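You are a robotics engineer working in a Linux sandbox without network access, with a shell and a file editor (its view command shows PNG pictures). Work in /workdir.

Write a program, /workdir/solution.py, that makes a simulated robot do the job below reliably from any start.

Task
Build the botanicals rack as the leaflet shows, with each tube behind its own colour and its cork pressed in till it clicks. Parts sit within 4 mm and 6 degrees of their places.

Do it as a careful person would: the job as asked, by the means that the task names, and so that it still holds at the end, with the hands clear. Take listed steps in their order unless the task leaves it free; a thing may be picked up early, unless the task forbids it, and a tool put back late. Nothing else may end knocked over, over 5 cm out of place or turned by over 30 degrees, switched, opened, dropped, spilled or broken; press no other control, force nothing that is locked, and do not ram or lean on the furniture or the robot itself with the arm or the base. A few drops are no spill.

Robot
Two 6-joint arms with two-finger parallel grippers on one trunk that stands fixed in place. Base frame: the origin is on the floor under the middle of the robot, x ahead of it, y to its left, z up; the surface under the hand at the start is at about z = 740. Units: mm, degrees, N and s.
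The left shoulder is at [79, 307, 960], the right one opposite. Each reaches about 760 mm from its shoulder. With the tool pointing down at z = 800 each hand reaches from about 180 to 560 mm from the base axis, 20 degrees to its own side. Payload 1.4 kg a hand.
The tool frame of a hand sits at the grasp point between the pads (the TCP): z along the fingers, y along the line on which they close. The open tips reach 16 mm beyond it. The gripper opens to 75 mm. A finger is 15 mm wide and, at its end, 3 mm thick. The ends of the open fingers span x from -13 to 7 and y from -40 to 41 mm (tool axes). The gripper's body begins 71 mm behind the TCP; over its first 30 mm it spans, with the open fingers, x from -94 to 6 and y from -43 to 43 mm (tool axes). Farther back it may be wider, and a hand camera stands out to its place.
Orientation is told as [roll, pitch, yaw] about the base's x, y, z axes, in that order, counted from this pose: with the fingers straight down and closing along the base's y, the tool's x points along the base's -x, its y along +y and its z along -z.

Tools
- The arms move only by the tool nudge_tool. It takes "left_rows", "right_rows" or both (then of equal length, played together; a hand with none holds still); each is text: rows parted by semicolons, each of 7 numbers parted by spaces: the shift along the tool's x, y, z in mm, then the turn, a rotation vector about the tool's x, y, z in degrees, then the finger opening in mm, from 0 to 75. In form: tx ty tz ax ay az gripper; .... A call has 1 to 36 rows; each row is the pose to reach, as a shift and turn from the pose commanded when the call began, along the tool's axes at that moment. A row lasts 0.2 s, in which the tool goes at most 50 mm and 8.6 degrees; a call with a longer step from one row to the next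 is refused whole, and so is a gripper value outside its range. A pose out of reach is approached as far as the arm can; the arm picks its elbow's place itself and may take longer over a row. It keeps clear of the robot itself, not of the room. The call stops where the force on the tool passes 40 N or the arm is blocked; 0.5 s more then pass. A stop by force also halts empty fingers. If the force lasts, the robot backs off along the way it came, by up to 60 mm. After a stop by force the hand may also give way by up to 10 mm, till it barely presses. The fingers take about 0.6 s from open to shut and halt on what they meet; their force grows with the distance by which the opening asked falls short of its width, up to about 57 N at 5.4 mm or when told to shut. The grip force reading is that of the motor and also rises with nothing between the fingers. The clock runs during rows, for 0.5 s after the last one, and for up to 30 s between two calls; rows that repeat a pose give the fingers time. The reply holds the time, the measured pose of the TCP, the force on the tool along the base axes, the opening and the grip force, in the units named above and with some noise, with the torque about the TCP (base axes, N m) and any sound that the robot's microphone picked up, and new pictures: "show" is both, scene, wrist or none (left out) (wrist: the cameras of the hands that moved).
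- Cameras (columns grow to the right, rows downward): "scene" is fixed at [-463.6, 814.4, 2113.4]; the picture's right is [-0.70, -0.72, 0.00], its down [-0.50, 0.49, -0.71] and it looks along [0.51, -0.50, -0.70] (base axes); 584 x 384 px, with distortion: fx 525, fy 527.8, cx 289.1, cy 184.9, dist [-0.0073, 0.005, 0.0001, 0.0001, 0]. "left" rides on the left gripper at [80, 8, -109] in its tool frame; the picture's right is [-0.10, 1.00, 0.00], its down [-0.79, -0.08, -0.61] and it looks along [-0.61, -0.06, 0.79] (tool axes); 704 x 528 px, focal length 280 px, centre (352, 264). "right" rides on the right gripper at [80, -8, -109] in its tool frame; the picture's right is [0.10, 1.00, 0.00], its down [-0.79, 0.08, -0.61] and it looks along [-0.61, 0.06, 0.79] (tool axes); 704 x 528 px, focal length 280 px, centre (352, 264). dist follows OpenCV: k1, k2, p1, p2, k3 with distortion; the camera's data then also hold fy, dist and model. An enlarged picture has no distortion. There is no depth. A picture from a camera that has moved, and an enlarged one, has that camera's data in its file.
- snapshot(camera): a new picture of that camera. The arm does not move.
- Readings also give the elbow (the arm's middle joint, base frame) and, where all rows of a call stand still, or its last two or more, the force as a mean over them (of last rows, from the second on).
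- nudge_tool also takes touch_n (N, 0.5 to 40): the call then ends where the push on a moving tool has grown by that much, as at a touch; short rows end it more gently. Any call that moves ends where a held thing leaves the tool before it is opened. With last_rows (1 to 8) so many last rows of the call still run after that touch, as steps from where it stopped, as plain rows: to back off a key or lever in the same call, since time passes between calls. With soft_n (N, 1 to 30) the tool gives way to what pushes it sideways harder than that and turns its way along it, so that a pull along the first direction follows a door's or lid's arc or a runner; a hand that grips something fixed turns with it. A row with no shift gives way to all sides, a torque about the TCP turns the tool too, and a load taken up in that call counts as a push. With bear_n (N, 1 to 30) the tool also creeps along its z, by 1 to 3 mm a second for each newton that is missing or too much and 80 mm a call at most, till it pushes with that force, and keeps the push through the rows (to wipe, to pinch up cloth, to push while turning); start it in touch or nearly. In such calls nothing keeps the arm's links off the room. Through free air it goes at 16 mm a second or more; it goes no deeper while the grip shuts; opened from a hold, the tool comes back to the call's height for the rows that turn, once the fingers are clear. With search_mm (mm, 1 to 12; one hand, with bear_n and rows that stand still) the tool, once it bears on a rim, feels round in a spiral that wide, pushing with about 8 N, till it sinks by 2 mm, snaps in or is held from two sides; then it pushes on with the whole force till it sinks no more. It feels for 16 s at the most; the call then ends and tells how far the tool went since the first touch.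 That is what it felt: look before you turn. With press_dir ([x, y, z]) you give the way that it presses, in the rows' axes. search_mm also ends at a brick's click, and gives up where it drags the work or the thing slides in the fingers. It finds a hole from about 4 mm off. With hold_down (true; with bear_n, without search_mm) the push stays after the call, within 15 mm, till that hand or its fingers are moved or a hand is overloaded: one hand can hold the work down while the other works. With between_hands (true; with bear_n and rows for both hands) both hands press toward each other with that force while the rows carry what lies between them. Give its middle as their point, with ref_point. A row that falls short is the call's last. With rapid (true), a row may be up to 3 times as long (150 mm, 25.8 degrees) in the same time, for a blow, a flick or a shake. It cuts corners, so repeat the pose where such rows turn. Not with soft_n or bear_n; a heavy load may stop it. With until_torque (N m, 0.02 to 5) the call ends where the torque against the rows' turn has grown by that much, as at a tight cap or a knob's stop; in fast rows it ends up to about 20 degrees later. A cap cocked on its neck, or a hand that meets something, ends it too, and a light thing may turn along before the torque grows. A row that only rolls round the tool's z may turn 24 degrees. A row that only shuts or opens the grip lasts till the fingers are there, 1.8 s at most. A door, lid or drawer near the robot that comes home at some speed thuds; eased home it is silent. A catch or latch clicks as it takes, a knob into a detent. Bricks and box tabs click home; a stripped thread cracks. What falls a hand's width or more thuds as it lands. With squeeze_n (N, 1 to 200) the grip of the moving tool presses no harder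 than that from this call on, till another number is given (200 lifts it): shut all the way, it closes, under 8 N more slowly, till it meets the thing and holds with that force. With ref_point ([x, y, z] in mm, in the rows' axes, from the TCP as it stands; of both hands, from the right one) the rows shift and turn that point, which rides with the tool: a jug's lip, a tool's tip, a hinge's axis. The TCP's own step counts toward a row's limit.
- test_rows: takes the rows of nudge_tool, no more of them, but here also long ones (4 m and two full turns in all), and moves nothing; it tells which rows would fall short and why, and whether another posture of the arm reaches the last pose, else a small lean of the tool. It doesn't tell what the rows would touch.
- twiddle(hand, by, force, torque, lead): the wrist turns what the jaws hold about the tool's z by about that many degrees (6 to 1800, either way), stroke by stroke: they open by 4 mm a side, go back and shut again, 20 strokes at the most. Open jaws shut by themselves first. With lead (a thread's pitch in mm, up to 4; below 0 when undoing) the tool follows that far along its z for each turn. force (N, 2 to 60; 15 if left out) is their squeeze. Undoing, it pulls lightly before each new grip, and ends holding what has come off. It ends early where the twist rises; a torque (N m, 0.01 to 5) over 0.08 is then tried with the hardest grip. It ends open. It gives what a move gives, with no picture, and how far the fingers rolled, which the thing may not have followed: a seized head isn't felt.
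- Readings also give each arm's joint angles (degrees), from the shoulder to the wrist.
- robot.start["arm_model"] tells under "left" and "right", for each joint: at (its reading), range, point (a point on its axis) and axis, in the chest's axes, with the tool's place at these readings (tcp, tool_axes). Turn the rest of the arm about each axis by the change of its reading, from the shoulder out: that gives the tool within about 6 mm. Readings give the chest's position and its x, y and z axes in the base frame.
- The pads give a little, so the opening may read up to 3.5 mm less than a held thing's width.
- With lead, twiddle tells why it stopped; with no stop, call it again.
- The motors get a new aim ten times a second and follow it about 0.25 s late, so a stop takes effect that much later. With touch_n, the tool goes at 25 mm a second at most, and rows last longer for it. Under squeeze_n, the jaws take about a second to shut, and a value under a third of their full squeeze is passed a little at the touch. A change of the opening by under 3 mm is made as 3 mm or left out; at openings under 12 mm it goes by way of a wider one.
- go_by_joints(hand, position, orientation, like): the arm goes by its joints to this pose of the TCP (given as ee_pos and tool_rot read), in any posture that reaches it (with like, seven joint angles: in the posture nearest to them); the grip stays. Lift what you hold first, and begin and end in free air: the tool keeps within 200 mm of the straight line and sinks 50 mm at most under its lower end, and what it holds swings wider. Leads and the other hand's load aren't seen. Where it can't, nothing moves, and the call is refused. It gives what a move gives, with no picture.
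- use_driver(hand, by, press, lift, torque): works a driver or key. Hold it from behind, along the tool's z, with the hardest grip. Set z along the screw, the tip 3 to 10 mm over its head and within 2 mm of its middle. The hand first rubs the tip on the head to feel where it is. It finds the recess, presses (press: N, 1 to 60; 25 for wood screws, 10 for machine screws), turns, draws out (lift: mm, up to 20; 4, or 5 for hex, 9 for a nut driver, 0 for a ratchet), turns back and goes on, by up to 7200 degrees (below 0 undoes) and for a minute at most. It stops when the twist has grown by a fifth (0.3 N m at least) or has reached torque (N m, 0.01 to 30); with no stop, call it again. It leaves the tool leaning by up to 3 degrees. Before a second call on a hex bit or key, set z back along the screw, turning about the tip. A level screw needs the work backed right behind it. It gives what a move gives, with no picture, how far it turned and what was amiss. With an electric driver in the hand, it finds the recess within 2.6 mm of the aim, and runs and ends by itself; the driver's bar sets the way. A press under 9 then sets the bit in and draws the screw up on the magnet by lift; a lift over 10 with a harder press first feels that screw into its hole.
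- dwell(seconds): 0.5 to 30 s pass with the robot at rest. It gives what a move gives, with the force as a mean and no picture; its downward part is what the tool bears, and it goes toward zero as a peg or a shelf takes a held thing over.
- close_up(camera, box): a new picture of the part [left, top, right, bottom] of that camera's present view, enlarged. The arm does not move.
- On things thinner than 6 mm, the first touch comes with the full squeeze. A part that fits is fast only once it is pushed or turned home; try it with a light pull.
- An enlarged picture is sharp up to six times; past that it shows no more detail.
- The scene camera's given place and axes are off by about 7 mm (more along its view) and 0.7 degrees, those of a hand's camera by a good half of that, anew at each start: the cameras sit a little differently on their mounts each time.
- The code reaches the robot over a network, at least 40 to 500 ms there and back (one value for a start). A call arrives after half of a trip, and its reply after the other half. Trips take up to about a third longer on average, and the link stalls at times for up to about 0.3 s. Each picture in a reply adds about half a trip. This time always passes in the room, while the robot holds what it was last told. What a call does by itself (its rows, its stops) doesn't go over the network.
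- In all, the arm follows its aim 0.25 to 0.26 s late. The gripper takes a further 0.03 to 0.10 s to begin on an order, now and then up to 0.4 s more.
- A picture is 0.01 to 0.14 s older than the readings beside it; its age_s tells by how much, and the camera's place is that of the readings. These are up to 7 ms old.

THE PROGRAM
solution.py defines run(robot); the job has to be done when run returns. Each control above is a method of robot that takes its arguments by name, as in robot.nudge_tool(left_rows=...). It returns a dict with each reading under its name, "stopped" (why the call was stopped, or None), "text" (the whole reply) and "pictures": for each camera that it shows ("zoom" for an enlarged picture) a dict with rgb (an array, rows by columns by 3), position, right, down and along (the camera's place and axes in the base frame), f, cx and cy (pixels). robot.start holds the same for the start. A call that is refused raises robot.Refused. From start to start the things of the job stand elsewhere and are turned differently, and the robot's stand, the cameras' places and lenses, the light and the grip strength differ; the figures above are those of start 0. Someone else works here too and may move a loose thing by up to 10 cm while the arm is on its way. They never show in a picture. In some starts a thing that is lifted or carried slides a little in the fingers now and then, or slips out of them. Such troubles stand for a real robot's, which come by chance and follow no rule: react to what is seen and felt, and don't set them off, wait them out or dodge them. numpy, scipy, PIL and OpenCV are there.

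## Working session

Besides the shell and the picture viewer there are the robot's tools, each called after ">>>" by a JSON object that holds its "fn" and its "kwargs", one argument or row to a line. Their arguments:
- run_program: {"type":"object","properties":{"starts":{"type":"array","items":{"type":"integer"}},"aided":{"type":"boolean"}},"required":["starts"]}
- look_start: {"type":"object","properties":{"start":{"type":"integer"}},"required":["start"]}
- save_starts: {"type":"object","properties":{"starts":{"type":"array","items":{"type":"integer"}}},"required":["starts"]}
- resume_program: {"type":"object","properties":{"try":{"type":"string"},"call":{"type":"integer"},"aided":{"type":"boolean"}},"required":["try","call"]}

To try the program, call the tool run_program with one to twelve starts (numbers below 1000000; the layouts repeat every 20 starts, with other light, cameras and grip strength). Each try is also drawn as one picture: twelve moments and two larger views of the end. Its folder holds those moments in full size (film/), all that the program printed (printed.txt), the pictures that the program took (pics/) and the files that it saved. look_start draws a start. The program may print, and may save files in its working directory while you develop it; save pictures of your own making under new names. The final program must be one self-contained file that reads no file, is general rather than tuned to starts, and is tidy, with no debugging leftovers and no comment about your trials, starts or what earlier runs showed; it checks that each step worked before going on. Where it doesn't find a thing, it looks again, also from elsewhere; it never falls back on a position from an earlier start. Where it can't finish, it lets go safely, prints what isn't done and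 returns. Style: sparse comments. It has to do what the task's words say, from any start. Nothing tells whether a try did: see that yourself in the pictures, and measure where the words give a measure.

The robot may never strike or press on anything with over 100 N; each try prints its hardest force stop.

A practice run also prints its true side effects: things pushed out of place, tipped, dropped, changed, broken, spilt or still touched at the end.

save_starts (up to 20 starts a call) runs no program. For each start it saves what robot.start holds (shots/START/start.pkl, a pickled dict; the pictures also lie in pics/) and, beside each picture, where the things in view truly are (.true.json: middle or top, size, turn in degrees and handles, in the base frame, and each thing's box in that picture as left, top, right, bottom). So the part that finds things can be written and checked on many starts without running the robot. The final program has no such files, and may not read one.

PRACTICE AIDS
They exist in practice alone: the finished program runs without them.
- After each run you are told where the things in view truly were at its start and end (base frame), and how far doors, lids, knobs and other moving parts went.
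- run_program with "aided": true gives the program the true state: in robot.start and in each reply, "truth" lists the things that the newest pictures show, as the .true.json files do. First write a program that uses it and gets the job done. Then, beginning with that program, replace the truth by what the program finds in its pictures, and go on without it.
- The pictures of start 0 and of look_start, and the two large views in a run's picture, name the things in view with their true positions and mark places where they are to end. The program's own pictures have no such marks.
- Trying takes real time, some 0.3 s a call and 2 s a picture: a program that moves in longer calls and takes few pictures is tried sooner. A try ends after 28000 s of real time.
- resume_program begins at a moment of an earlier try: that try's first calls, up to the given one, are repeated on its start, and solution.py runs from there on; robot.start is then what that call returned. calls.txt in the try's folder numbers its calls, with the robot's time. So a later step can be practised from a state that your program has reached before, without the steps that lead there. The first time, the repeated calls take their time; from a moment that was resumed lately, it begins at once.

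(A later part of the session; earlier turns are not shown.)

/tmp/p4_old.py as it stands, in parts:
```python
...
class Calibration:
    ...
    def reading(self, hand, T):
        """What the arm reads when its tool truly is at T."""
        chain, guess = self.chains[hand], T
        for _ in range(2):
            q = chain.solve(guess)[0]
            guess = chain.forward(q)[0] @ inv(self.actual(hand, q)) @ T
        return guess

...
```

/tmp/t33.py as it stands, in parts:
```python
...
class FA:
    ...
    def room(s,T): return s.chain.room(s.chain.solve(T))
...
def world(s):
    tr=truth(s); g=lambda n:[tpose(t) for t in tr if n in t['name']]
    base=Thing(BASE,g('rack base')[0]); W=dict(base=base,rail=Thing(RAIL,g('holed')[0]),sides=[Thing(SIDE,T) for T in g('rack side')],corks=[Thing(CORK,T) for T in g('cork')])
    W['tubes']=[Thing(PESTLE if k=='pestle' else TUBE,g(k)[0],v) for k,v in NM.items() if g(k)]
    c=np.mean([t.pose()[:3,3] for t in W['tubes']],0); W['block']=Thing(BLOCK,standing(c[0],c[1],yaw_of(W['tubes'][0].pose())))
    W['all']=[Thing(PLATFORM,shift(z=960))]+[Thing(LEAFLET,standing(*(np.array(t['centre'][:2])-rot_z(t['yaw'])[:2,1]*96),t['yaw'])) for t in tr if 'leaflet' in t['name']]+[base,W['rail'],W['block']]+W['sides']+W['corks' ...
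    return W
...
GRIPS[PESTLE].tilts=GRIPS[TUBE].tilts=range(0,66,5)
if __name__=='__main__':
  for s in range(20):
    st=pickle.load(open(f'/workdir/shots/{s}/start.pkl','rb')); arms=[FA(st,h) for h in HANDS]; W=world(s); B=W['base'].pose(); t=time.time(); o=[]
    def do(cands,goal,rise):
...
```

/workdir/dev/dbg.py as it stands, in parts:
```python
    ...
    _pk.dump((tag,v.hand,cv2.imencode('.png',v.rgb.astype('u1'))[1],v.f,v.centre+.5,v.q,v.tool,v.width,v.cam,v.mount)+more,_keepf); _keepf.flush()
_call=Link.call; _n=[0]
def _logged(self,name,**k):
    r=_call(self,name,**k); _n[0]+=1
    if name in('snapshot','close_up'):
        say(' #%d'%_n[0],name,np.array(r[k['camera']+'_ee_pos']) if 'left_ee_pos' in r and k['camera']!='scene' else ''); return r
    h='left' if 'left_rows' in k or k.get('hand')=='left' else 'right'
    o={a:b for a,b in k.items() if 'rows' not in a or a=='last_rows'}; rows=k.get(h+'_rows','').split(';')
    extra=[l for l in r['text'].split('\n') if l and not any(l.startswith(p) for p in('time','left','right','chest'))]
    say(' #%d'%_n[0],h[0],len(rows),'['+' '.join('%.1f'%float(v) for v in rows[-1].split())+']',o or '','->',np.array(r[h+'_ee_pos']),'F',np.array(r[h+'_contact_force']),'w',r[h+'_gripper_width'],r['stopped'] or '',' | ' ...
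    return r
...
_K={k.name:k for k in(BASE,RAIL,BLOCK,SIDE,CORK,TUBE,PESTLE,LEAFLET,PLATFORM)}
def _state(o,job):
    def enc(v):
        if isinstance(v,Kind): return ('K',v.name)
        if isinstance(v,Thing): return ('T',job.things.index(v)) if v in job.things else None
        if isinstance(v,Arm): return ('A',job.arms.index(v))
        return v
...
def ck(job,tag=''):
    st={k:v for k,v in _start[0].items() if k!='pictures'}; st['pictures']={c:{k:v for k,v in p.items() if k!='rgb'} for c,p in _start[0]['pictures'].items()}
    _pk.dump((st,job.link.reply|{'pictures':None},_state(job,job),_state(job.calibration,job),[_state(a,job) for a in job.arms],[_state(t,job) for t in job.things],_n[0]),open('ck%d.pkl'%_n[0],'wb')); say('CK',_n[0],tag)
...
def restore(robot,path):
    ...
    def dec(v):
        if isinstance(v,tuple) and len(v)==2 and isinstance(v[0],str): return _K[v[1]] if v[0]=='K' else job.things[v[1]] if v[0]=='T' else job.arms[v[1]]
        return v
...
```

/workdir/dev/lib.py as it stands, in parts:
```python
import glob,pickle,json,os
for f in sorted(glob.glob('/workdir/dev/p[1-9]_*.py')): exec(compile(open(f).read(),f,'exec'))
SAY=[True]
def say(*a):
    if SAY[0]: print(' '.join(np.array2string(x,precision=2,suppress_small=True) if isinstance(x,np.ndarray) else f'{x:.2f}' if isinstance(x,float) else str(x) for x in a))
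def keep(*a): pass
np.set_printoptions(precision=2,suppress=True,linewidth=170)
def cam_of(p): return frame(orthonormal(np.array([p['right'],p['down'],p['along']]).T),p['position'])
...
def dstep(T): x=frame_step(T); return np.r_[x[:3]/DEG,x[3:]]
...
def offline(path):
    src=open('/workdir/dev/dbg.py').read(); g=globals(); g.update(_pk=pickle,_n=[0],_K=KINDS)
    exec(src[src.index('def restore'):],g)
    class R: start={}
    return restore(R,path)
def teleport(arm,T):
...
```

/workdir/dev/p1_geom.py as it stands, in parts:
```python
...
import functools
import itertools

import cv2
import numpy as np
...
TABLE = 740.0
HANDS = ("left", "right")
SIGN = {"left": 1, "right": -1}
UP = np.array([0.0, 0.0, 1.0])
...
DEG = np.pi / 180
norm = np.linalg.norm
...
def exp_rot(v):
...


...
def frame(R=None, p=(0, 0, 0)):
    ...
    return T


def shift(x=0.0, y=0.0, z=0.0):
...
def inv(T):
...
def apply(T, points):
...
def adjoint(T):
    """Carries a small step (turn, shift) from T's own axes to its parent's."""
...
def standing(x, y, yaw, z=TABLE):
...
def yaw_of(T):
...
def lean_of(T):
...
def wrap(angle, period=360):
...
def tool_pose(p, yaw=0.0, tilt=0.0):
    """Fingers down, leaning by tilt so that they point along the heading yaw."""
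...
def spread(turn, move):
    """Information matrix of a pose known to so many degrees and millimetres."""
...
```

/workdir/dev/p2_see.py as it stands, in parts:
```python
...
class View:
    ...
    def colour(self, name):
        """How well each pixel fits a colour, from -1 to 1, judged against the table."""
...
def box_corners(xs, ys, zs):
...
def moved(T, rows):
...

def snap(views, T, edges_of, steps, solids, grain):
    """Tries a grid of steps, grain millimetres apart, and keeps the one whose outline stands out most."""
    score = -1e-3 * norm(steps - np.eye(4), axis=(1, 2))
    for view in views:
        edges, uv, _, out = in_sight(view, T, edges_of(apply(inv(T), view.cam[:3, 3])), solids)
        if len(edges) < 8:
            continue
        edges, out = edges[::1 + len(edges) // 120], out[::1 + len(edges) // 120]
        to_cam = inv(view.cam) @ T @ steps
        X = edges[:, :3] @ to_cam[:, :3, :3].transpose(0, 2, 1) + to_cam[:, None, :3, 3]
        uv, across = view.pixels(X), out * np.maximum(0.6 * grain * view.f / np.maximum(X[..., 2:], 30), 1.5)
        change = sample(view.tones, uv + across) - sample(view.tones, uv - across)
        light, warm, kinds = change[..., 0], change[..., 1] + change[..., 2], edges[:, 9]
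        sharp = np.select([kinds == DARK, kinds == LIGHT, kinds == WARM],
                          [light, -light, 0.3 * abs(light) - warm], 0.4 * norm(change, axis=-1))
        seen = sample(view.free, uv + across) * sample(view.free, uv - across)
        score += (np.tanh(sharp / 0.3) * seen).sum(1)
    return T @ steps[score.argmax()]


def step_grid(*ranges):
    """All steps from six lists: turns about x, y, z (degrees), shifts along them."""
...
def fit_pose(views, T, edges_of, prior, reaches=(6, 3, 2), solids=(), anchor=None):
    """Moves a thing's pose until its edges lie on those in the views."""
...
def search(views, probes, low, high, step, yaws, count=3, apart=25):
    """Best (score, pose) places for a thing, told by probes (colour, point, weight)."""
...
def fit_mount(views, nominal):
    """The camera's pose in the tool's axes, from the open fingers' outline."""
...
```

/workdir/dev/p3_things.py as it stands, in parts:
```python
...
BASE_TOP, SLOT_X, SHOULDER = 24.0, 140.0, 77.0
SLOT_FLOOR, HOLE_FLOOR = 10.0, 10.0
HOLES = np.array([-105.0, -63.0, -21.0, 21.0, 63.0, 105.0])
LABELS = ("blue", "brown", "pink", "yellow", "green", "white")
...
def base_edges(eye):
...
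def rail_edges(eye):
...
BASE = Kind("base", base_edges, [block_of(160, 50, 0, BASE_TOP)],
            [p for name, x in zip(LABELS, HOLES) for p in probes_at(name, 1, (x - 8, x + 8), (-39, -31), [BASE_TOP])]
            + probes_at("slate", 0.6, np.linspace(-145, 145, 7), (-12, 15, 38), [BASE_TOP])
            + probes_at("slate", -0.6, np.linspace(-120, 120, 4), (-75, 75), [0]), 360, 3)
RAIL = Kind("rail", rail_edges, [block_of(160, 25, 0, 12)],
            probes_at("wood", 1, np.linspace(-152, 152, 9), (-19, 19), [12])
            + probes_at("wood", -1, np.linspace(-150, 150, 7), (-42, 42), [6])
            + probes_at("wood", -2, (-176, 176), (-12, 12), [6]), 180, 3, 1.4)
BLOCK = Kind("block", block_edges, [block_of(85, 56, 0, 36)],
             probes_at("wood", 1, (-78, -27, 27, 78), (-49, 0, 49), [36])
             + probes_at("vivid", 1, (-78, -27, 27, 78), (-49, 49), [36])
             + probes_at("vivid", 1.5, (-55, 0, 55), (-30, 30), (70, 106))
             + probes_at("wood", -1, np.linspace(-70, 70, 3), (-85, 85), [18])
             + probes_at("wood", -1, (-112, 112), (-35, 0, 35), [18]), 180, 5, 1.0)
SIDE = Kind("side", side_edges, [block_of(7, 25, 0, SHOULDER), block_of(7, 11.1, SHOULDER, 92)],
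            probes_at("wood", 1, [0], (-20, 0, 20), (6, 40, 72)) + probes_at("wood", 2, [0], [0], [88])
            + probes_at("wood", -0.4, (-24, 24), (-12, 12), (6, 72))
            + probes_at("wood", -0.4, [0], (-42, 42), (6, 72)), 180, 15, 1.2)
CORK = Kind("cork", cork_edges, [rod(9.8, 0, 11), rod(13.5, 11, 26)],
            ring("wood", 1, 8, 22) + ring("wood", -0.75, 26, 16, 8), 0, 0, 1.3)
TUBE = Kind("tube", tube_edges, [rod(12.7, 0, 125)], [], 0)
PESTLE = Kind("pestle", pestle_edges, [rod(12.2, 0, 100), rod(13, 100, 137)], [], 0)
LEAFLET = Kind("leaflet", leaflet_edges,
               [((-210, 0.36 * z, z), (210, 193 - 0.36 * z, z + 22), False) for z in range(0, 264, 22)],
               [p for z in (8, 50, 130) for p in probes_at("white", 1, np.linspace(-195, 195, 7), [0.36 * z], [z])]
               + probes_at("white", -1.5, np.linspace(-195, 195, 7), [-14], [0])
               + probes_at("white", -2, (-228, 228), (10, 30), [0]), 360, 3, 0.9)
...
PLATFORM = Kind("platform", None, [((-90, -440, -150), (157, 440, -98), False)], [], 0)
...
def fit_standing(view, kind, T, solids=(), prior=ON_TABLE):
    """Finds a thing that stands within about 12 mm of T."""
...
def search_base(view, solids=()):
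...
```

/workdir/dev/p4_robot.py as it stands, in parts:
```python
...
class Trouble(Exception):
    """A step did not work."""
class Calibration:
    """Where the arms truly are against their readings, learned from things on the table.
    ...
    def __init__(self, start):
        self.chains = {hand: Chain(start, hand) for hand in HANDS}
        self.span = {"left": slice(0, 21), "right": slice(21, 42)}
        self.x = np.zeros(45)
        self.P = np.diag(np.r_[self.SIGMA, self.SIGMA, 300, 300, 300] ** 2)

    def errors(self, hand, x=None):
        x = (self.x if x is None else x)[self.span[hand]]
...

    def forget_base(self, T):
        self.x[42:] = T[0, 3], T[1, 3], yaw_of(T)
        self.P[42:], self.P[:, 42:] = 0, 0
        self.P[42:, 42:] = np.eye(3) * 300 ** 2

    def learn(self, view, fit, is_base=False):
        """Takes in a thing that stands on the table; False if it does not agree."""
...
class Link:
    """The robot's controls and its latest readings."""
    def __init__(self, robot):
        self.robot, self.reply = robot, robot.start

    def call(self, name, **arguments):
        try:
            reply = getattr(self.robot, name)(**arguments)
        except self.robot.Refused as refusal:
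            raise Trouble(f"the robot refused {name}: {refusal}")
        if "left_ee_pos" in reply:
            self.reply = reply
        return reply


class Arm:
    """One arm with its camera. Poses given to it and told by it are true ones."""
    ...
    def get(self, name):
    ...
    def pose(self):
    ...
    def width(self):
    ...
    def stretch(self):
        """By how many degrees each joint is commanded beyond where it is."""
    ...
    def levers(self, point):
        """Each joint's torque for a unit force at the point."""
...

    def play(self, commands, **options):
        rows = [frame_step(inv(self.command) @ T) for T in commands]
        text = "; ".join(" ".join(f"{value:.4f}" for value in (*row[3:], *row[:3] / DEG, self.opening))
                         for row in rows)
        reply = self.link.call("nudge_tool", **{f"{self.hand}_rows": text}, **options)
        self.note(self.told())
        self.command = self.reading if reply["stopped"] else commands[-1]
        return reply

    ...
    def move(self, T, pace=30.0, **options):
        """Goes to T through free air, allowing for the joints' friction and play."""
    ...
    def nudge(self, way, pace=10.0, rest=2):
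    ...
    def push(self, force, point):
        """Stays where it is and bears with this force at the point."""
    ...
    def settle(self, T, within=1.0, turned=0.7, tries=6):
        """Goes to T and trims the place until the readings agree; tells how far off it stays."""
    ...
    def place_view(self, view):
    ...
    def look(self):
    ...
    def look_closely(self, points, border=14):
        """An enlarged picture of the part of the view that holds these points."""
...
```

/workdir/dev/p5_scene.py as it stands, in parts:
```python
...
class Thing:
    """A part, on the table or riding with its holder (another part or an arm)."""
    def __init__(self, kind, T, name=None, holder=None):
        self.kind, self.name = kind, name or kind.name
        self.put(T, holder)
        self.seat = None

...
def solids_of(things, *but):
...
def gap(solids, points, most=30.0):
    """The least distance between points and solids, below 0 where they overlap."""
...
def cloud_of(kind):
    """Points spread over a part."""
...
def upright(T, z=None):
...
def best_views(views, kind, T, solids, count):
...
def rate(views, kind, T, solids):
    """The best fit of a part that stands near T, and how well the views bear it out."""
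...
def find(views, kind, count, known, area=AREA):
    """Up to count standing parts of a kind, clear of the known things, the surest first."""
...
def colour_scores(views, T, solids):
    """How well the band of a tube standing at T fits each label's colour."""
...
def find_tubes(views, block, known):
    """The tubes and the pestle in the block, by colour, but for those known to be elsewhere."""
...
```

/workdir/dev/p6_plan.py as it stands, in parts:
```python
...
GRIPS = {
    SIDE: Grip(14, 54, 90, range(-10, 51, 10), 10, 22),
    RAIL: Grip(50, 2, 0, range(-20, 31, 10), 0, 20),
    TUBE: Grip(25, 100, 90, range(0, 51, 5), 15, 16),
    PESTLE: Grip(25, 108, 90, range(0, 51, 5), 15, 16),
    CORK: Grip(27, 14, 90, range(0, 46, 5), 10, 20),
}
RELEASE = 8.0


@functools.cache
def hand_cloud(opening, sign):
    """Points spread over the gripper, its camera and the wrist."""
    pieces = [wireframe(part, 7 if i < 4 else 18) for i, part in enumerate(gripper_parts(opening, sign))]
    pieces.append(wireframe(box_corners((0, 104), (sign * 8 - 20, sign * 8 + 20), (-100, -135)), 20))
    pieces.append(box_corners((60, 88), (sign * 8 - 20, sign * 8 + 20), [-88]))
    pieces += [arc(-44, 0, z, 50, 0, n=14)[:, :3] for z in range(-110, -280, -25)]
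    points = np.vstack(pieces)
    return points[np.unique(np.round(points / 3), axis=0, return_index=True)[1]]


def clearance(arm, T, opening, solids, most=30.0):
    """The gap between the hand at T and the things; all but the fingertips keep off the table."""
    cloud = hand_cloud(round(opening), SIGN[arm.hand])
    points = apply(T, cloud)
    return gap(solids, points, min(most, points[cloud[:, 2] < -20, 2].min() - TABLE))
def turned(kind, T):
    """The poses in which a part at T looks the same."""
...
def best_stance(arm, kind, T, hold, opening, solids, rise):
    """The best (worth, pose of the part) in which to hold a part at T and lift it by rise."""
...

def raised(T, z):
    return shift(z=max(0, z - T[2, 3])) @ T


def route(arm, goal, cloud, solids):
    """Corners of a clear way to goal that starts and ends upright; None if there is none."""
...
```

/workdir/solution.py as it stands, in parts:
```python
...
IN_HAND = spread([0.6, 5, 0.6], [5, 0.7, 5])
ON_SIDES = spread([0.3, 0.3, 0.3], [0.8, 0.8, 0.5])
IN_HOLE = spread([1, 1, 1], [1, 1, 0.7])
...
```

View /tmp/m.png

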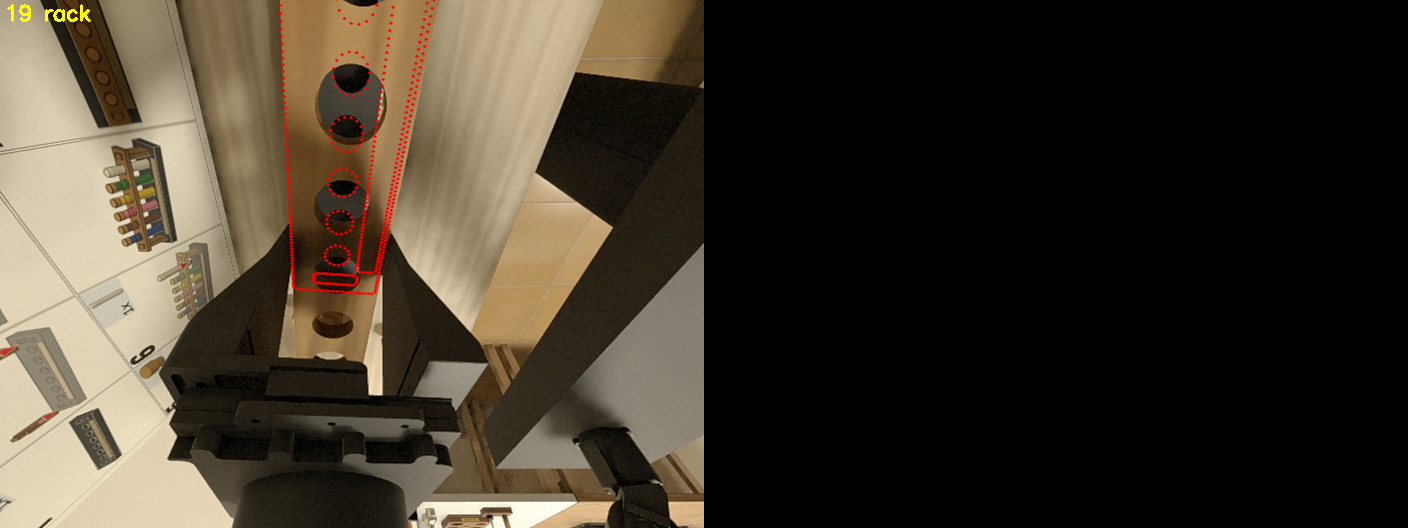

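```bash
cd /workdir; python3 - <<'EOF'
s=open('dev/p1_geom.py').read()
s=s.replace("import itertools\n","import itertools\nimport re\n")
open('dev/p1_geom.py','w').write(s)

s=open('dev/p2_see.py').read()
s=s.replace('''def snap(views, T, edges_of, steps, solids, grain):
    """Tries a grid of steps, grain millimetres apart, and keeps the one whose outline stands out most."""
    score = -1e-3 * norm(steps - np.eye(4), axis=(1, 2))''','''def snap(views, T, edges_of, steps, solids, grain, doubt=0.0):
    """Tries a grid of steps, grain millimetres apart, and keeps the one whose outline stands out most."""
    score = -doubt - 1e-3 * norm(steps - np.eye(4), axis=(1, 2))''')
open('dev/p2_see.py','w').write(s)

s=open('dev/p4_robot.py').read()
s=s.replace("self.robot, self.reply = robot, robot.start\n","self.robot, self.reply, self.clicked = robot, robot.start, False\n")
s=s.replace('''            self.reply = reply
        return reply''','''            self.reply = reply
        self.clicked |= bool(re.search(r"heard:.*(snap|click)", reply["text"]))
        return reply''')
s=s.replace('''    def play(self''','''    def lead(self):
        """How far the command lies beyond the tool."""
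        return self.command[:3, 3] - self.reading[:3, 3]

    def load(self):
        """The force with which the joints' springs bear down."""
        give = self.levers(self.reading[:3, 3]) / self.SPRINGS[:, None]
        return -np.linalg.lstsq(give, self.stretch(), rcond=None)[0][2]

    def bears(self):
        return self.lead()[2] < -5.5 and self.load() > 2.2

    def play(self''')
open('dev/p4_robot.py','w').write(s)

s=open('dev/p5_scene.py').read()
s=s.replace("self.seat = None","self.place = None")
open('dev/p5_scene.py','w').write(s)

s=open('dev/p6_plan.py').read()
s=s.replace("range(0, 51, 5), 15, 16)","range(0, 66, 5), 15, 16)")
s=s.replace('''RELEASE = 8.0
''','''RELEASE = 8.0


class Place:
    """Where a part belongs on its holder; entries are the heights of the openings on its way down."""

    def __init__(self, stage, name, holder, seat, entries):
        self.stage, self.name, self.holder, self.seat, self.entries = stage, name, holder, seat, entries


RAIL_SEAT = SLOT_FLOOR + SHOULDER
TWO_HOLES = [RAIL_SEAT + 12 - HOLE_FLOOR, BASE_TOP - HOLE_FLOOR]
PLACES = ([Place(0, "side", "base", shift(x, 0, SLOT_FLOOR), [BASE_TOP - SLOT_FLOOR]) for x in (-SLOT_X, SLOT_X)]
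          + [Place(1, "rail", "base", shift(z=RAIL_SEAT), [15])]
          + [Place(2, name, "base", shift(x, 0, HOLE_FLOOR), TWO_HOLES) for name, x in zip(LABELS[:5], HOLES)]
          + [Place(3, "cork", name, shift(z=114), [11]) for name in LABELS[:5]]
          + [Place(4, "white", "base", shift(HOLES[5], 0, HOLE_FLOOR), TWO_HOLES)])
''')
s=s.replace('''def raised(T, z):''','''def best_carry(arms, kind, start, goal, rise, solids):
    """The best (worth, arm, tilt) for taking a part at start and bringing it to goal."""
    grip, best = GRIPS[kind], (-np.inf, None, None)
    for arm, tilt in itertools.product(arms, grip.tilts):
        hold, lean = grip.hold(tilt), abs(tilt - grip.best) / 8
        if 1.4 * 18 - lean < best[0]:
            continue
        take = best_stance(arm, kind, start, hold, grip.width + grip.slack, solids, 60)[0]
        if take > -np.inf:
            put = best_stance(arm, kind, goal, hold, grip.width + RELEASE, solids, rise)[0]
            worth = min(take, put) + 0.2 * (take + put) - lean
            if worth > best[0]:
                best = (worth, arm, tilt)
    return best


def free_spots(kind, ground, solids):
    """Poses in which a part can stand clear of the others, inside the outline ground."""
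    cloud = cloud_of(kind)
    feet = kind.corners[kind.corners[:, 2] == 0]
    for x, y, yaw in itertools.product(range(220, 620, 30), range(-500, 400, 30), range(0, kind.period or 1, 20)):
        T = standing(x, y, yaw)
        inside = all(cv2.pointPolygonTest(ground, tuple(p[:2]), False) > 0 for p in apply(T, feet))
        if inside and gap(solids, apply(T, cloud), 20) >= 20:
            yield T


def raised(T, z):''')
open('dev/p6_plan.py','w').write(s)
EOF
cat > dev/p7_job.py <<'EOF'


# ------------------------------------------------------------- the job

SURVEYS = (((270, 330, 1010, 0, 0), (410, 330, 1000, 5, 8), (420, 170, 985, -25, 12),
            (400, -10, 960, -15, 25), (350, 60, 975, -55, 5), (270, 90, 990, 0, 3)),
           ((330, 480, 990, 25, 0), (440, 400, 980, -30, 12), (450, 260, 975, 30, 15),
            (380, 90, 965, 20, 15), (330, 0, 965, -40, 10), (280, 220, 985, -30, -5)))
STOCK = ((LEAFLET, 1), (RAIL, 1), (BLOCK, 1), (SIDE, 2), (CORK, 5))
IN_HAND = spread([0.6, 1.5, 0.6], [2, 0.7, 2])
ON_SIDES = spread([0.3, 0.3, 0.3], [0.8, 0.8, 0.5])
IN_HOLE = spread([1, 1, 1], [1, 1, 0.7])
ON_RIM = spread([2.5, 2.5, 2], [1.5, 1.5, 8])
HEIGHTS = step_grid([0], [0], [0], [-1.5, 0, 1.5], [-1.5, 0, 1.5], np.arange(-3, 21, 1.5))
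SWINGS = shift(z=16) @ step_grid(np.arange(-1.2, 1.3, 0.2), np.arange(-2, 2.1, 0.2), [0], [0], [0], [0]) @ shift(z=-16)


@functools.cache
def slides(reach):
    """Ways in which a part that reaches so far from the fingertips may have slid, and how unlikely each is."""
    step = 2 / reach / DEG
    ranges = ([0], step * np.arange(-int(14 / step), int(14 / step) + 1), [0],
              np.arange(-9, 9.1, 1.5), [0], np.arange(-7.5, 15.1, 1.5))
    sizes = np.array(list(itertools.product(*ranges))) / [1, 2, 1, 2.5, 1, 3.5]
    return shift(z=16) @ step_grid(*ranges) @ shift(z=-16), 1.5 * np.log1p(sizes ** 2).sum(1)


def fit_held(views, kind, hold):
    """A held part's pose in the tool's axes."""
    views = [copy.copy(view) for view in views]
    for view in views:
        view.cam = view.mount
    T = inv(hold)
    prior = adjoint(T).T @ IN_HAND @ adjoint(T)
    edges, reach = (band_edges, 25) if kind is TUBE else (kind.edges, abs(kind.corners).max())
    steps, doubt = slides(reach)
    fit = fit_pose(views, snap(views, T, edges, hold @ steps @ T, (), 1.5, doubt), edges, prior, (3, 2, 2, 2))
    if kind in (TUBE, PESTLE):
        swung = snap(views, fit.T, kind.edges, inv(fit.T) @ SWINGS @ fit.T, (), 0.7)
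        fit = fit_pose(views, swung, kind.edges, prior, (2, 2))
    return fit


class Job:
    def __init__(self, robot):
        self.link = Link(robot)
        self.calibration = Calibration(robot.start)
        self.arms = [Arm(self.link, self.calibration, hand) for hand in HANDS]
        self.things = [Thing(PLATFORM, frame(None, robot.start["chest position"]))]
        self.base = self.ground = None
        self.surveys, self.tries, self.silent = 0, 0, []

    def all(self, kind):
        return [thing for thing in self.things if thing.kind is kind]

    def named(self, name):
        return next(thing for thing in self.things if thing.name == name)

    def held(self, arm):
        return next((thing for thing in self.things if thing.holder is arm), None)

    def forget(self, thing):
        self.things.remove(thing)
        for other in [other for other in self.things if other.holder is thing]:
            self.forget(other)

    def open_places(self):
        return [place for place in PLACES if all(thing.place is not place for thing in self.things)]

    def goal_of(self, place):
        return self.named(place.holder).pose() @ place.seat

    # ---- getting about

    def check_grip(self, arm):
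        thing = self.held(arm)
        if thing and not -5 < arm.width() - GRIPS[thing.kind].width < 2:
            raise Trouble(f"the {thing.name} has slipped")

    def travel(self, arm, goal):
        held = self.held(arm)
        cloud = hand_cloud(round(max(arm.width(), arm.opening)), SIGN[arm.hand])
        if held:
            cloud = np.vstack([cloud, apply(held.local, cloud_of(held.kind))])
        way = route(arm, goal, cloud, solids_of(self.things, held))
        if way is None:
            raise Trouble("no clear way for the hand")
        say('travel', arm.hand, *[T[:3, 3].round() for T in way])  #D
        for corner in way:
            for _ in range(3):
                stopped = arm.move(corner, pace=35)["stopped"]
                if stopped:
                    raise Trouble(f"the {arm.hand} arm was stopped on its way: {stopped}")
                self.check_grip(arm)
                if norm(arm.pose()[:3, 3] - corner[:3, 3]) < 6:
                    break
            else:
                raise Trouble(f"the {arm.hand} arm falls short")

    def park(self, arm):
        T = tool_pose((250, SIGN[arm.hand] * 400, 1020), SIGN[arm.hand] * 20)
        if norm(arm.pose()[:3, 3] - T[:3, 3]) > 40:
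            self.travel(arm, T)

    def use(self, arm):
        for other in self.arms:
            if other is not arm:
                self.park(other)

    # ---- looking

    def sweep(self, arm):
        self.use(arm)
        self.park(arm)
        sign, views = SIGN[arm.hand], []
        arm.opening = 75.0
        for x, y, z, yaw, tilt in SURVEYS[self.surveys % 2]:
            arm.move(tool_pose((x, sign * y, z), sign * yaw, tilt), pace=45)
            views.append(arm.look())
        return views

    def calibrate(self):
        """Learns the cameras' mounts and the arms' errors from the base; gives the views, or none if it fails."""
        self.calibration.reset()
        views, first = [], True
        for arm in self.arms:
            taken, agreed = self.sweep(arm), []
            arm.mount = fit_mount(taken, arm.nominal)
            for view in taken[::-1]:
                fit = search_base(arm.place_view(view))
                if fit.good > 0.6 and fit.count > 100:
                    if first:
                        self.calibration.set_base(fit.T)
                    first = False
                    agreed.append(self.calibration.learn(view, fit, True))
                    say('  learn', arm.hand, agreed[-1], fit.good, fit.count)  #D
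            if sum(agreed) < 2 or not all(agreed[:2]):
                return []
            views += [(arm, view) for view in taken]
        self.base = Thing(BASE, standing(*self.calibration.x[42:]))
        self.things.append(self.base)
        return [arm.place_view(view) for arm, view in views]

    def survey(self):
        """Looks over the table with the free hands and brings the picture of it up to date."""
        if self.base is None:
            views = self.calibrate()
        else:
            views = [view for arm in self.arms if not self.held(arm) for view in self.sweep(arm)]
        self.surveys += 1
        if not views:
            raise Trouble("the base was not seen well enough")
        self.locate_base(views)
        self.locate(views)
        feet = np.vstack([apply(thing.pose(), thing.kind.corners)[:, :2] for thing in self.things[1:]
                          if thing.holder is None]).astype(np.float32)
        self.ground = cv2.convexHull(feet if self.ground is None else np.vstack([feet, self.ground[:, 0]]))

    def locate_base(self, views):
        solids = solids_of(self.things, self.base)
        near = best_views(views, BASE, self.base.pose(), solids, 4)
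        fit = fit_pose(near, self.base.pose(), base_edges, spread(0.5, 6), (10, 7, 5, 3, 3), solids)
        say('  base', fit.good, fit.count, dstep(inv(self.base.pose()) @ fit.T))  #D
        if fit.good < 0.5:
            fit = max((search_base(view) for view in views), key=lambda fit: (fit.good > 0.45) * fit.good * fit.count)
            if fit.good < 0.45:
                raise Trouble("the base was not found")
        self.base.put(upright(fit.T, TABLE))

    def locate(self, views):
        """Checks the loose parts against the views and searches for those that are missing."""
        for thing in [thing for thing in self.things if thing.holder is None]:
            if thing.kind not in (PLATFORM, BASE, LEAFLET):
                fit, worth = rate(views, thing.kind, thing.pose(), solids_of(self.things, thing))
                say('  check', thing.name, worth, dstep(inv(thing.pose()) @ fit.T))  #D
                if worth > 0.6:
                    thing.put(upright(fit.T, TABLE))
                else:
                    self.forget(thing)
        for kind, count in STOCK:
            if len(self.all(kind)) < count:
                found = find(views, kind, count - len(self.all(kind)), self.things)
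                if kind is BLOCK and found:
                    found += find_tubes(views, found[0], [thing.name for thing in self.things])
                self.things += found

    def see_rack(self, views, prior=spread(0.7, 5)):
        """Fits the base, with the rail once that is on it."""
        rails = [rail for rail in self.all(RAIL) if rail.place]

        def edges_of(eye):
            return np.vstack([base_edges(eye)] + [moved(rail.local, rail_edges(apply(inv(rail.local), eye)))
                                                  for rail in rails])

        fit = fit_pose(views, self.base.pose(), edges_of, prior, (8, 5, 3, 2, 2), solids_of(self.things, self.base))
        say('  rack', fit.good, fit.count, dstep(inv(self.base.pose()) @ fit.T))  #D
        if fit.good > 0.5 and fit.count > 40:
            self.base.put(fit.T)
        elif fit.count > 100:
            keep('rack', views[0], 'base', fit.T)  #D
            raise Trouble("the rack is not where it was")

    def see_mounted(self, views, thing, prior):
        fit = fit_pose(views, thing.pose(), thing.kind.edges, prior, (6, 4, 3, 2, 2),
                       solids_of(self.things, thing), self.goal_of(thing.place))
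        say('  mounted', thing.name, fit.good, fit.count, dstep(inv(self.goal_of(thing.place)) @ fit.T))  #D
        thing.put(fit.T, thing.holder)

    def check_seated(self, views, thing):
        """Raises Trouble if a part that was let go does not sit in its place."""
        seat, solids = self.goal_of(thing.place), solids_of(self.things, thing)
        T = snap(views, seat, thing.kind.edges, HEIGHTS, solids, 1.5, abs(HEIGHTS[:, 2, 3]) / 4)
        fit = fit_pose(views, T, thing.kind.edges, ON_RIM, (5, 3, 2, 2), solids, seat)
        off = inv(seat) @ fit.T
        middle = thing.kind.height / 2 * UP
        say('SEATED', thing.name, fit.good, fit.count, dstep(off))  #D
        keep('seated', views[-1], thing.kind.name, fit.T, self.base.pose())  #D
        name = thing.name
        if fit.good < 0.4 and fit.count > 30:
            self.forget(thing)
            raise Trouble(f"the {name} is not in its place")
        if norm(apply(off, middle) - middle) > 5 or lean_of(off) > 5:
            thing.place = None
            thing.put(fit.T, thing.holder)
            raise Trouble(f"the {name} is not down in its place")

    def see_standing(self, arm, thing):
        """Finds a part again from above; a tube also has to show its own colour."""
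        view = arm.look()
        for part in [thing.holder, thing] if thing.holder in self.all(BLOCK) else [thing]:
            solids = solids_of(self.things, part)
            fit = fit_standing(view, part.kind, part.pose(), solids)
            keep('stand', view, part.kind.name, fit.T)  #D
            say('  stand', part.name, fit.good, fit.count, dstep(inv(part.pose()) @ fit.T))  #D
            if fit.good > 0.5:
                part.put(fit.T, part.holder)
            elif part is thing or fit.count > 60:
                raise Trouble(f"the {part.name} is not where it was")
        if thing.name in LABELS:
            scores = colour_scores([view], thing.pose(), solids)
            say('  colour', scores)  #D
            if scores[LABELS.index(thing.name)] < scores.max() - 0.3:
                self.forget(thing.holder or thing)
                raise Trouble(f"that is not the {thing.name} one")

    def see_closely(self, arm, thing):
        """Refines a standing part's pose from between the fingers."""
        views = [arm.look(), arm.look_closely(apply(thing.pose(), thing.kind.corners))]
        fit = fit_pose(views, thing.pose(), thing.kind.edges, NEARLY, (4, 3, 2, 2), solids_of(self.things, thing),
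                       upright(thing.pose()))
        keep('close', views[1], thing.kind.name, fit.T)  #D
        say('  close', thing.name, fit.good, fit.count, dstep(inv(thing.pose()) @ fit.T))  #D
        if fit.good < 0.4:
            raise Trouble(f"the {thing.name} is not between the fingers")
        thing.put(fit.T, thing.holder)

    def see_held(self, arm, thing, views):
        fit = fit_held(views, thing.kind, arm.hold)
        say('  held', fit.good, fit.count, dstep(fit.T @ arm.hold))  #D
        keep('held', views[-1], thing.kind.name, arm.pose() @ fit.T, self.base.pose(), arm.hold)  #D
        thing.local = fit.T

    # ---- handling

    def pick(self, arm, thing, tilt):
        grip, kind = GRIPS[thing.kind], thing.kind
        hold, opening = grip.hold(tilt), grip.width + grip.slack
        stance = best_stance(arm, kind, thing.pose(), hold, opening, solids_of(self.things, thing), 60)[1]

        def grasp(lift=0.0):
            T = min(turned(kind, thing.pose()), key=lambda T: abs(wrap(yaw_of(T) - yaw_of(stance))))
            return standing(T[0, 3], T[1, 3], yaw_of(T if kind.period else stance), T[2, 3] + lift) @ hold

        self.use(arm)
        arm.opening = opening
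        self.travel(arm, grasp(kind.height - grip.tip + 30))
        self.see_standing(arm, thing)
        arm.settle(grasp(kind.height - grip.tip + 12), 2, 1, 3)
        if arm.move(grasp(6), pace=15, touch_n=15)["stopped"]:
            raise Trouble(f"the hand met something over the {thing.name}")
        self.see_closely(arm, thing)
        if arm.settle(grasp()) > 3.5:
            raise Trouble(f"the hand does not get to the {thing.name}")
        arm.grip(0)
        miss = apply(inv(grasp()), arm.pose()[:3, 3])
        say('grasp miss', miss, arm.width())  #D
        if not -5 < arm.width() - grip.width < 2:
            arm.grip(opening)
            raise Trouble(f"the fingers missed the {thing.name}")
        arm.hold = hold @ shift(miss[0], 0, miss[2])
        thing.put(arm.pose() @ inv(arm.hold), arm)
        self.tries = 0
        arm.nudge(40 * UP)
        self.check_grip(arm)

    def let_go(self, arm, thing, holder, T, slack):
        """Relaxes the arm, opens the hand and lifts it clear of the part, which stays at T."""
        grip = GRIPS[thing.kind]
        for _ in range(2):
            arm.push(-0.5 * UP, thing.pose()[:3, 3])
        arm.grip(grip.width + slack)
        say('OPEN', thing.name, dstep(inv(upright(thing.pose())) @ thing.pose())[:2], thing.pose()[:3, 3] - T[:3, 3])  #D
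        thing.put(T, holder)
        arm.nudge((thing.kind.height - grip.tip + 35) * UP, 10)

    def touch_down(self, arm, most):
        """Lowers the hand till it bears on something."""
        for _ in range(int(most / 2.5) + 6):
            if arm.nudge(-2.5 * UP, rest=1)["stopped"] or arm.bears():
                return
        raise Trouble("nothing is under the hand")

    def put_down(self, arm, thing, stance):
        self.use(arm)
        self.travel(arm, shift(z=35) @ stance @ inv(thing.local))
        self.see_held(arm, thing, [arm.look_closely(apply(thing.pose(), thing.kind.corners))])
        arm.settle(shift(z=10) @ stance @ inv(thing.local), 2, 0.6)
        self.touch_down(arm, 25)
        self.let_go(arm, thing, None, upright(thing.pose(), TABLE), GRIPS[thing.kind].slack)
        self.see_standing(arm, thing)

    def stance_for(self, arm, thing, T, rise):
        return best_stance(arm, thing.kind, T, arm.hold, GRIPS[thing.kind].width + RELEASE,
                           solids_of(self.things, thing), rise)

    def set_aside(self, arm, thing):
        """Stands a held part on the nearest good spot of the table."""
        spots = sorted(free_spots(thing.kind, self.ground, solids_of(self.things, thing)),
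                       key=lambda T: norm(T[:2, 3] - thing.pose()[:2, 3]))
        for least, spot in itertools.product((15, 5), spots):
            worth, stance = self.stance_for(arm, thing, spot, 60)
            if worth > least:
                return self.put_down(arm, thing, stance)
        raise Trouble(f"no room to put the {thing.name} down")

    def line_up(self, arm, thing, holder, seat, depth):
        """Brings a held part to just over its opening; gives the pose that it is to reach."""
        rails = [rail for rail in self.all(RAIL) if rail.place and holder is self.base]

        def goal():
            T = holder.pose() @ seat
            for rail in rails:
                x, y, z = apply(inv(T) @ rail.pose(), [seat[0, 3], 0, 12])
                T = T @ frame(exp_rot([-y / z, x / z, 0]))
            return T

        def over(height):
            return goal() @ shift(z=depth + height) @ inv(thing.local)

        if thing.kind is RAIL:
            across = goal()[:3, 1] * np.sign(goal()[0, 1])
            self.travel(arm, shift(*(-60 * across)) @ over(25))
            self.see_rack([arm.look()])
        self.travel(arm, over(36))
        close = []
        for height, then in ((36, 20), (20, 9), (9, None)):
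            views = [arm.look()]
            if thing.kind is RAIL:
                self.see_rack(views, spread(0.2, 1))
            else:
                self.see_rack(views)
                mouth = apply(goal(), box_corners((-20, 20), (-25, 25), [depth]))
                views.append(arm.look_closely(np.vstack([mouth, apply(thing.pose(), thing.kind.corners)])))
                self.see_rack(views)
            for rail in rails:
                self.see_mounted(views, rail, ON_SIDES)
            if holder is not self.base:
                self.see_mounted(views, holder, IN_HOLE)
            close.append(views[-1])
            self.see_held(arm, thing, close)
            say('  at', height, dstep(inv(goal()) @ thing.pose()))  #D
            if then:
                arm.settle(over(then), 2, 0.6, 2)
                self.check_grip(arm)
        return goal()

    def lower(self, arm, thing, goal, entries):
        """Lets a held part down till it bears in its seat. On a rim it feels round in a spiral."""
        felt, aim = 0, np.zeros(2)
        for _ in range(150):
            at, lead = apply(inv(goal), thing.pose()[:3, 3]), goal[:3, :3].T @ arm.lead()
            say('   creep', at, lead, arm.load(), felt or '')  #D
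            if arm.bears() and at[2] < (6 if felt > 5 else 2.5):
                return
            if at[2] < -12 or felt > 40:
                break
            if felt and at[2] < rim - 3:
                say('CAUGHT', thing.name, felt, rim, at)  #D
                felt, aim, sideways, stride = 0, at[:2], np.zeros(2), 1.0
            elif felt or arm.bears():
                if not felt: keep('blocked', arm.look_closely(apply(thing.pose(), thing.kind.corners)), thing.kind.name, thing.pose(), self.base.pose(), arm.hold)  #D
                if not felt:
                    rim, middle = at[2], aim
                felt += 1
                turn = 3.9 * np.sqrt(felt)
                aim = middle + 0.28 * turn * np.array([np.cos(turn), np.sin(turn)])
                sideways = np.clip(lead[:2] + np.clip(aim - at[:2], -3, 3), -8, 8)
                stride = 2.0 if not arm.bears() else -1.0 if arm.load() > 4.5 and lead[2] < -7 else 0.0
            else:
                most = 3.5 if at[2] < entries[0] - 2 else 6
                sideways = np.clip(lead[:2] + 0.7 * (aim - at[:2]), -most, most)
                stride = 3.0 if any(-7 < at[2] - level < 11 for level in entries + [0]) else 8.0
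            if arm.nudge(goal[:3, :3] @ np.r_[sideways - lead[:2], -stride], rest=1)["stopped"]:
                break
        arm.push(np.zeros(3), thing.pose()[:3, 3])
        arm.nudge((entries[0] - at[2] + 15) * UP)
        raise Trouble(f"the {thing.name} does not go in")

    def press(self, arm, point, most):
        """Pushes straight down, harder and harder, till a click is heard."""
        start = arm.pose()[2, 3]
        for force in range(6, most + 1, 2):
            if self.link.clicked or start - arm.pose()[2, 3] > 3 + 0.35 * force:
                break
            stopped = arm.push(-force * UP, point)["stopped"]
            say('   press', force, arm.get('contact_force'), start - arm.pose()[2, 3], self.link.clicked)  #D
            if stopped:
                break

    def press_from_above(self, arm, cork):
        """Presses a cork home with the shut fingertips."""
        tool = arm.pose()
        top = apply(cork.pose(), [0, 0, CORK.height])
        arm.grip(0)
        arm.settle(frame(tool[:3, :3], top + 10 * UP) @ shift(z=-16))
        self.touch_down(arm, 18)
        self.press(arm, top, 36)
        for _ in range(2):
            arm.push(np.zeros(3), top)
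        arm.nudge(30 * UP)

    def insert(self, arm, thing, place):
        holder = self.named(place.holder)
        stance = self.stance_for(arm, thing, self.goal_of(place), place.entries[0] + 40)[1]
        self.tries += 1
        if stance is None or self.tries > 2:
            return self.set_aside(arm, thing)
        self.use(arm)
        goal = self.line_up(arm, thing, holder, inv(holder.pose()) @ stance, place.entries[0])
        self.link.clicked = False
        if thing.kind is CORK:
            self.lower(arm, thing, goal @ shift(z=2), [place.entries[0] - 2])
            self.press(arm, thing.pose()[:3, 3], 24)
        else:
            self.lower(arm, thing, goal, place.entries)
            arm.push(-4 * UP, thing.pose()[:3, 3])
        self.let_go(arm, thing, holder, self.goal_of(place), RELEASE)
        thing.place = place
        views = [arm.look(), arm.look_closely(apply(thing.pose(), thing.kind.corners))]
        self.see_rack(views)
        self.check_seated(views, thing)
        if thing.kind is CORK and not self.link.clicked:
            self.press_from_above(arm, thing)
            if not self.link.clicked:
                self.silent.append(place.holder)

    # ---- the order of work

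    def relay(self, things, goal, rise):
        """The best (worth, part, arm, tilt, spot) for passing a part on by way of the table."""
        best = (-np.inf,)
        for thing in things:
            kind, solids = thing.kind, solids_of(self.things, thing)
            spots = sorted(free_spots(kind, self.ground, solids),
                           key=lambda T: max(norm(T[:3, 3] - arm.chain.points[0]) for arm in self.arms))
            for spot in spots[:150 if kind.period else 8]:
                onward = best_carry(self.arms, kind, spot, goal, rise, solids)[0]
                if onward > best[0]:
                    worth, arm, tilt = best_carry(self.arms, kind, thing.pose(), spot, 60, solids)
                    if min(worth, onward) > best[0]:
                        best = (min(worth, onward), thing, arm, tilt, spot)
        return best

    def advance(self, places):
        """Takes one step toward filling one of these places."""
        places = sorted(places, key=lambda place: self.goal_of(place)[1, 3])
        for arm in self.arms:
            thing = self.held(arm)
            if thing:
                fitting = [place for place in places if place.name == thing.name]
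                if not fitting:
                    return self.set_aside(arm, thing)
                return self.insert(arm, thing, max(fitting, key=lambda place: self.stance_for(
                    arm, thing, self.goal_of(place), place.entries[0] + 40)[0]))
        fallback = None
        for place in places:
            goal, rise = self.goal_of(place), place.entries[0] + 40
            things = [thing for thing in self.things if thing.name == place.name and not thing.place]
            ways = [(*best_carry(self.arms, thing.kind, thing.pose(), goal, rise, solids_of(self.things, thing)), thing)
                    for thing in things]
            if not ways:
                continue
            worth, arm, tilt, thing = max(ways, key=lambda way: way[0])
            fallback = fallback or (place, things, worth, arm, tilt, thing)
            if worth > 12:
                break
        else:
            if fallback is None:
                raise Trouble(f"no {places[0].name} was found")
            place, things, worth, arm, tilt, thing = fallback
            by_table = self.relay(things, self.goal_of(place), place.entries[0] + 40)
            if by_table[0] > worth + 4:
                _, thing, arm, tilt, spot = by_table
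                say('RELAY', thing.name, arm.hand, tilt, by_table[0], worth, spot[:2, 3], yaw_of(spot))  #D
                self.pick(arm, thing, tilt)
                return self.put_down(arm, thing, self.stance_for(arm, thing, spot, 55)[1])
            if arm is None:
                raise Trouble(f"the {place.name} is out of reach")
        say('PLAN', thing.name, arm.hand, tilt, worth)  #D
        self.pick(arm, thing, tilt)
        self.insert(arm, thing, place)

    def recover(self):
        for arm in self.arms:
            thing = self.held(arm)
            if thing and arm.width() < GRIPS[thing.kind].width - 5:
                self.forget(thing)
        self.survey()

    def build(self):
        troubles, unsure = [0] * 5, True
        while places := self.open_places():
            stage = places[0].stage
            ck(self, unsure)  #D
            try:
                if unsure:
                    self.recover()
                    unsure = False
                else:
                    self.advance([place for place in places if place.stage == stage])
            except Trouble as trouble:
                print("Trouble:", trouble)
                say('TROUBLE', trouble)  #D
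                troubles[stage] += 1
                if troubles[stage] > 3:
                    return
                unsure = True

    def finish(self):
        """Puts down what the hands hold, takes them clear and tells what is left undone."""
        for arm in self.arms:
            try:
                if self.held(arm):
                    self.set_aside(arm, self.held(arm))
                self.park(arm)
            except Trouble as trouble:
                print("Trouble:", trouble)
        for place in self.open_places():
            print(f"Not done: the {place.name} is not in its place on the {place.holder}.")
        for name in self.silent:
            print(f"Not done: the cork of the {name} tube did not click.")


def run(robot):
    job = Job(robot)
    job.build()
    job.finish()
EOF
python3 - <<'EOF'
s=open('/workdir/dev/p4_robot.py').read()
s=s.replace('''        self.span = {"left": slice(0, 21), "right": slice(21, 42)}
        self.x''','''        self.span = {"left": slice(0, 21), "right": slice(21, 42)}
        self.reset()

    def reset(self):
        self.x''')
s=s.replace('''    def forget_base(self, T):
        self.x[42:] = T[0, 3], T[1, 3], yaw_of(T)
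        self.P[42:], self.P[:, 42:] = 0, 0
        self.P[42:, 42:] = np.eye(3) * 300 ** 2
''','''    def set_base(self, T):
        self.x[42:] = T[0, 3], T[1, 3], yaw_of(T)
''')
open('/workdir/dev/p4_robot.py','w').write(s)
s=open('/workdir/dev/p7_job.py').read()
s=s.replace("ON_SIDES = ","NEARLY = spread([0.5, 0.5, 2], [2.5, 2.5, 2])\nON_SIDES = ",1)
open('/workdir/dev/p7_job.py','w').write(s)
s=open('/workdir/dev/dbg.py').read()
s=s.replace("        if isinstance(v,Kind): return ('K',v.name)\n","        if isinstance(v,Kind): return ('K',v.name)\n        if isinstance(v,Place): return ('P',PLACES.index(v))\n")
s=s.replace("return _K[v[1]] if v[0]=='K' else","return _K[v[1]] if v[0]=='K' else PLACES[v[1]] if v[0]=='P' else")
s=s.replace('''    r=_call(self,name,**k); _n[0]+=1
''','''    r=_call(self,name,**k); _n[0]+=1
    for t in r.get('truth') or []:
        c=np.array(t['centre'],float); old=_seen.setdefault(t['name'],[])
        if not any(abs(c-o).max()<1.5 for o in old): old.append(c); say('   TRUE',t['name'],c,t.get('yaw'),t.get('foot_top_z'))
''').replace("_call=Link.call;","_seen={}; _call=Link.call;")
s+='''
_run=run
def run(robot):
    try: _run(robot)
    except Exception:
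        import traceback; say(traceback.format_exc()); print('CRASH',traceback.format_exc()[-300:])
'''
open('/workdir/dev/dbg.py','w').write(s)
s=open('/workdir/dev/lib.py').read()
s=s.replace("exec(src[src.index('def restore'):],g)","exec(src[src.index('def restore'):src.index('_run=run')],g)").replace("def keep(*a): pass","def keep(*a): pass\ndef ck(*a): pass")
open('/workdir/dev/lib.py','w').write(s)
EOF
cat > /tmp/t55.py <<'EOF'
import sys,time; sys.path.insert(0,'/workdir/dev'); sys.path.insert(0,'/tmp')
import t33
from lib import *
SAY[0]=False
def fake(s):
    st=pickle.load(open(f'/workdir/shots/{s}/start.pkl','rb'))
    class R: start=st
    job=Job(R); W=t33.world(s); job.things=W['all']; job.base=W['base']
    job.ground=cv2.convexHull(np.vstack([apply(t.pose(),t.kind.corners)[:,:2] for t in job.things[1:] if t.kind not in (TUBE,PESTLE)]).astype('f4'))
    return job
if __name__=='__main__':
  for s in map(int,sys.argv[1:]):
    job=fake(s); o=[]; t0=time.time()
    for a in job.arms:
        for sv in SURVEYS:
            for x,y,z,yaw,tilt in sv:
                r=a.room(tool_pose((x,SIGN[a.hand]*y,z),SIGN[a.hand]*yaw,tilt))
                if r<1 and s==0: print('survey',x,y,z,r)
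        teleport(a,tool_pose((250,SIGN[a.hand]*400,1020),SIGN[a.hand]*20))
    def trav(arm,T):
        held=job.held(arm); cloud=hand_cloud(40,SIGN[arm.hand])
        if held: cloud=np.vstack([cloud,apply(held.local,cloud_of(held.kind))])
        if route(arm,T,cloud,solids_of(job.things,held)) is None: o.append('NOWAY')
        teleport(arm,T)
    job.travel=trav
    def pick(arm,th,tilt):
        job.use(arm); g=GRIPS[th.kind]; arm.hold=g.hold(tilt); S=best_stance(arm,th.kind,th.pose(),arm.hold,g.width+g.slack,solids_of(job.things,th),60)[1]
        trav(arm,shift(z=th.kind.height-g.tip+30)@S@arm.hold); teleport(arm,shift(z=40)@S@arm.hold); th.put(shift(z=40)@S,arm); o.append(f'{arm.hand[0]}{tilt}')
    def insert(arm,th,pl):
        S=job.stance_for(arm,th,job.goal_of(pl),pl.entries[0]+40)[1]
        if th.kind is RAIL: trav(arm,shift(*(-60*S[:3,1]*np.sign(S[0,1])))@shift(z=pl.entries[0]+25)@S@arm.hold)
        trav(arm,shift(z=pl.entries[0]+36)@S@arm.hold)
        th.put(job.goal_of(pl),job.named(pl.holder)); th.place=pl; teleport(arm,shift(z=th.kind.height-GRIPS[th.kind].tip+35)@S@arm.hold)
    def put(arm,th,S):
        trav(arm,shift(z=35)@S@arm.hold); th.put(S); o.append('(%.0f,%.0f,%.0f)'%(*S[:2,3],yaw_of(S))); teleport(arm,shift(z=th.kind.height-GRIPS[th.kind].tip+35)@S@arm.hold)
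    job.pick,job.insert,job.put_down=pick,insert,put
    try:
        while P:=job.open_places(): job.advance([p for p in P if p.stage==P[0].stage])
        for a in job.arms: job.park(a)
    except Trouble as e: o.append(str(e))
    print(s,*o,round(time.time()-t0))
EOF
(python3 /tmp/t55.py 0 1 2 3 4 5 6 7 8 9 > /tmp/a.txt 2>&1 &  python3 /tmp/t55.py 10 11 12 13 14 15 16 17 18 19 > /tmp/b.txt 2>&1; wait); cat /tmp/a.txt /tmp/b.txt
```

```text
0 l10 l10 (340,100,-80) r10 r20 r20 r25 r30 r40 r50 r25 l25 l25 l20 l20 r25 14
1 r30 l10 r10 r15 r15 r20 r20 r30 l25 l20 l15 l15 l10 r20 14
2 l10 l0 (370,70,-100) r10 l30 r20 r25 r30 r35 l60 l25 l25 l20 l20 l20 r65 14
3 r10 l0 r0 r15 r15 r15 NOWAY r15 r20 r10 r10 r30 l30 l25 r30 12
4 NOWAY r0 l10 r0 r15 r15 r15 r20 r20 r20 l30 l25 l15 l10 r30 10
5 l10 l10 (370,100,180) r20 l20 r25 r30 r35 l40 r50 l25 l20 l15 l10 l25 r30 15
6 l30 l20 r20 r20 r25 r35 l55 r15 (340,-20,-40) l35 l30 l30 l25 l25 l30 r20 16
7 r10 l0 r0 r10 r15 r15 r20 r25 l20 l15 l10 l10 l15 r15 15
8 l10 l10 (400,-20,180) r10 r20 r20 r25 r30 r35 r40 r30 l35 l30 l25 l20 r30 13
9 r50 l20 r30 r20 r25 r40 r50 l50 l30 l30 l25 l25 l20 l60 12
10 r40 l10 r20 r20 r25 r25 r30 r35 l35 l30 l25 l20 l15 r30 11
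11 r40 l10 r20 r20 r25 r25 r30 r35 l35 l30 l20 l15 l20 r30 12
12 l0 l-10 (340,70,-160) r10 r10 r15 r20 r25 r35 r50 l20 l15 l15 l10 l10 r20 16
13 l10 l10 (400,10,180) r10 l30 r25 r30 r40 r45 no brown was found 6
14 NOWAY r-10 l0 r10 r15 r20 r25 r35 r45 l25 l20 l15 l15 l10 r25 12
15 l10 l10 (340,100,-60) r20 l30 r30 r30 r30 r35 r35 l40 l30 l25 l15 l15 r30 14
16 l10 l10 (400,220,-40) r40 r30 r25 r35 r40 r45 r50 r25 l30 l25 l20 l30 r30 13
17 r10 l10 r10 r15 r20 r25 r25 r30 r15 l35 l30 l25 l20 r45 13
18 l20 l10 (280,100,180) r10 r30 r25 r25 r30 r35 r40 r25 l45 l40 l35 l30 r50 14
19 l10 l10 (400,-20,180) r10 l30 r30 r35 r40 l45 r50 r30 l30 l25 l20 l15 r30 13
```

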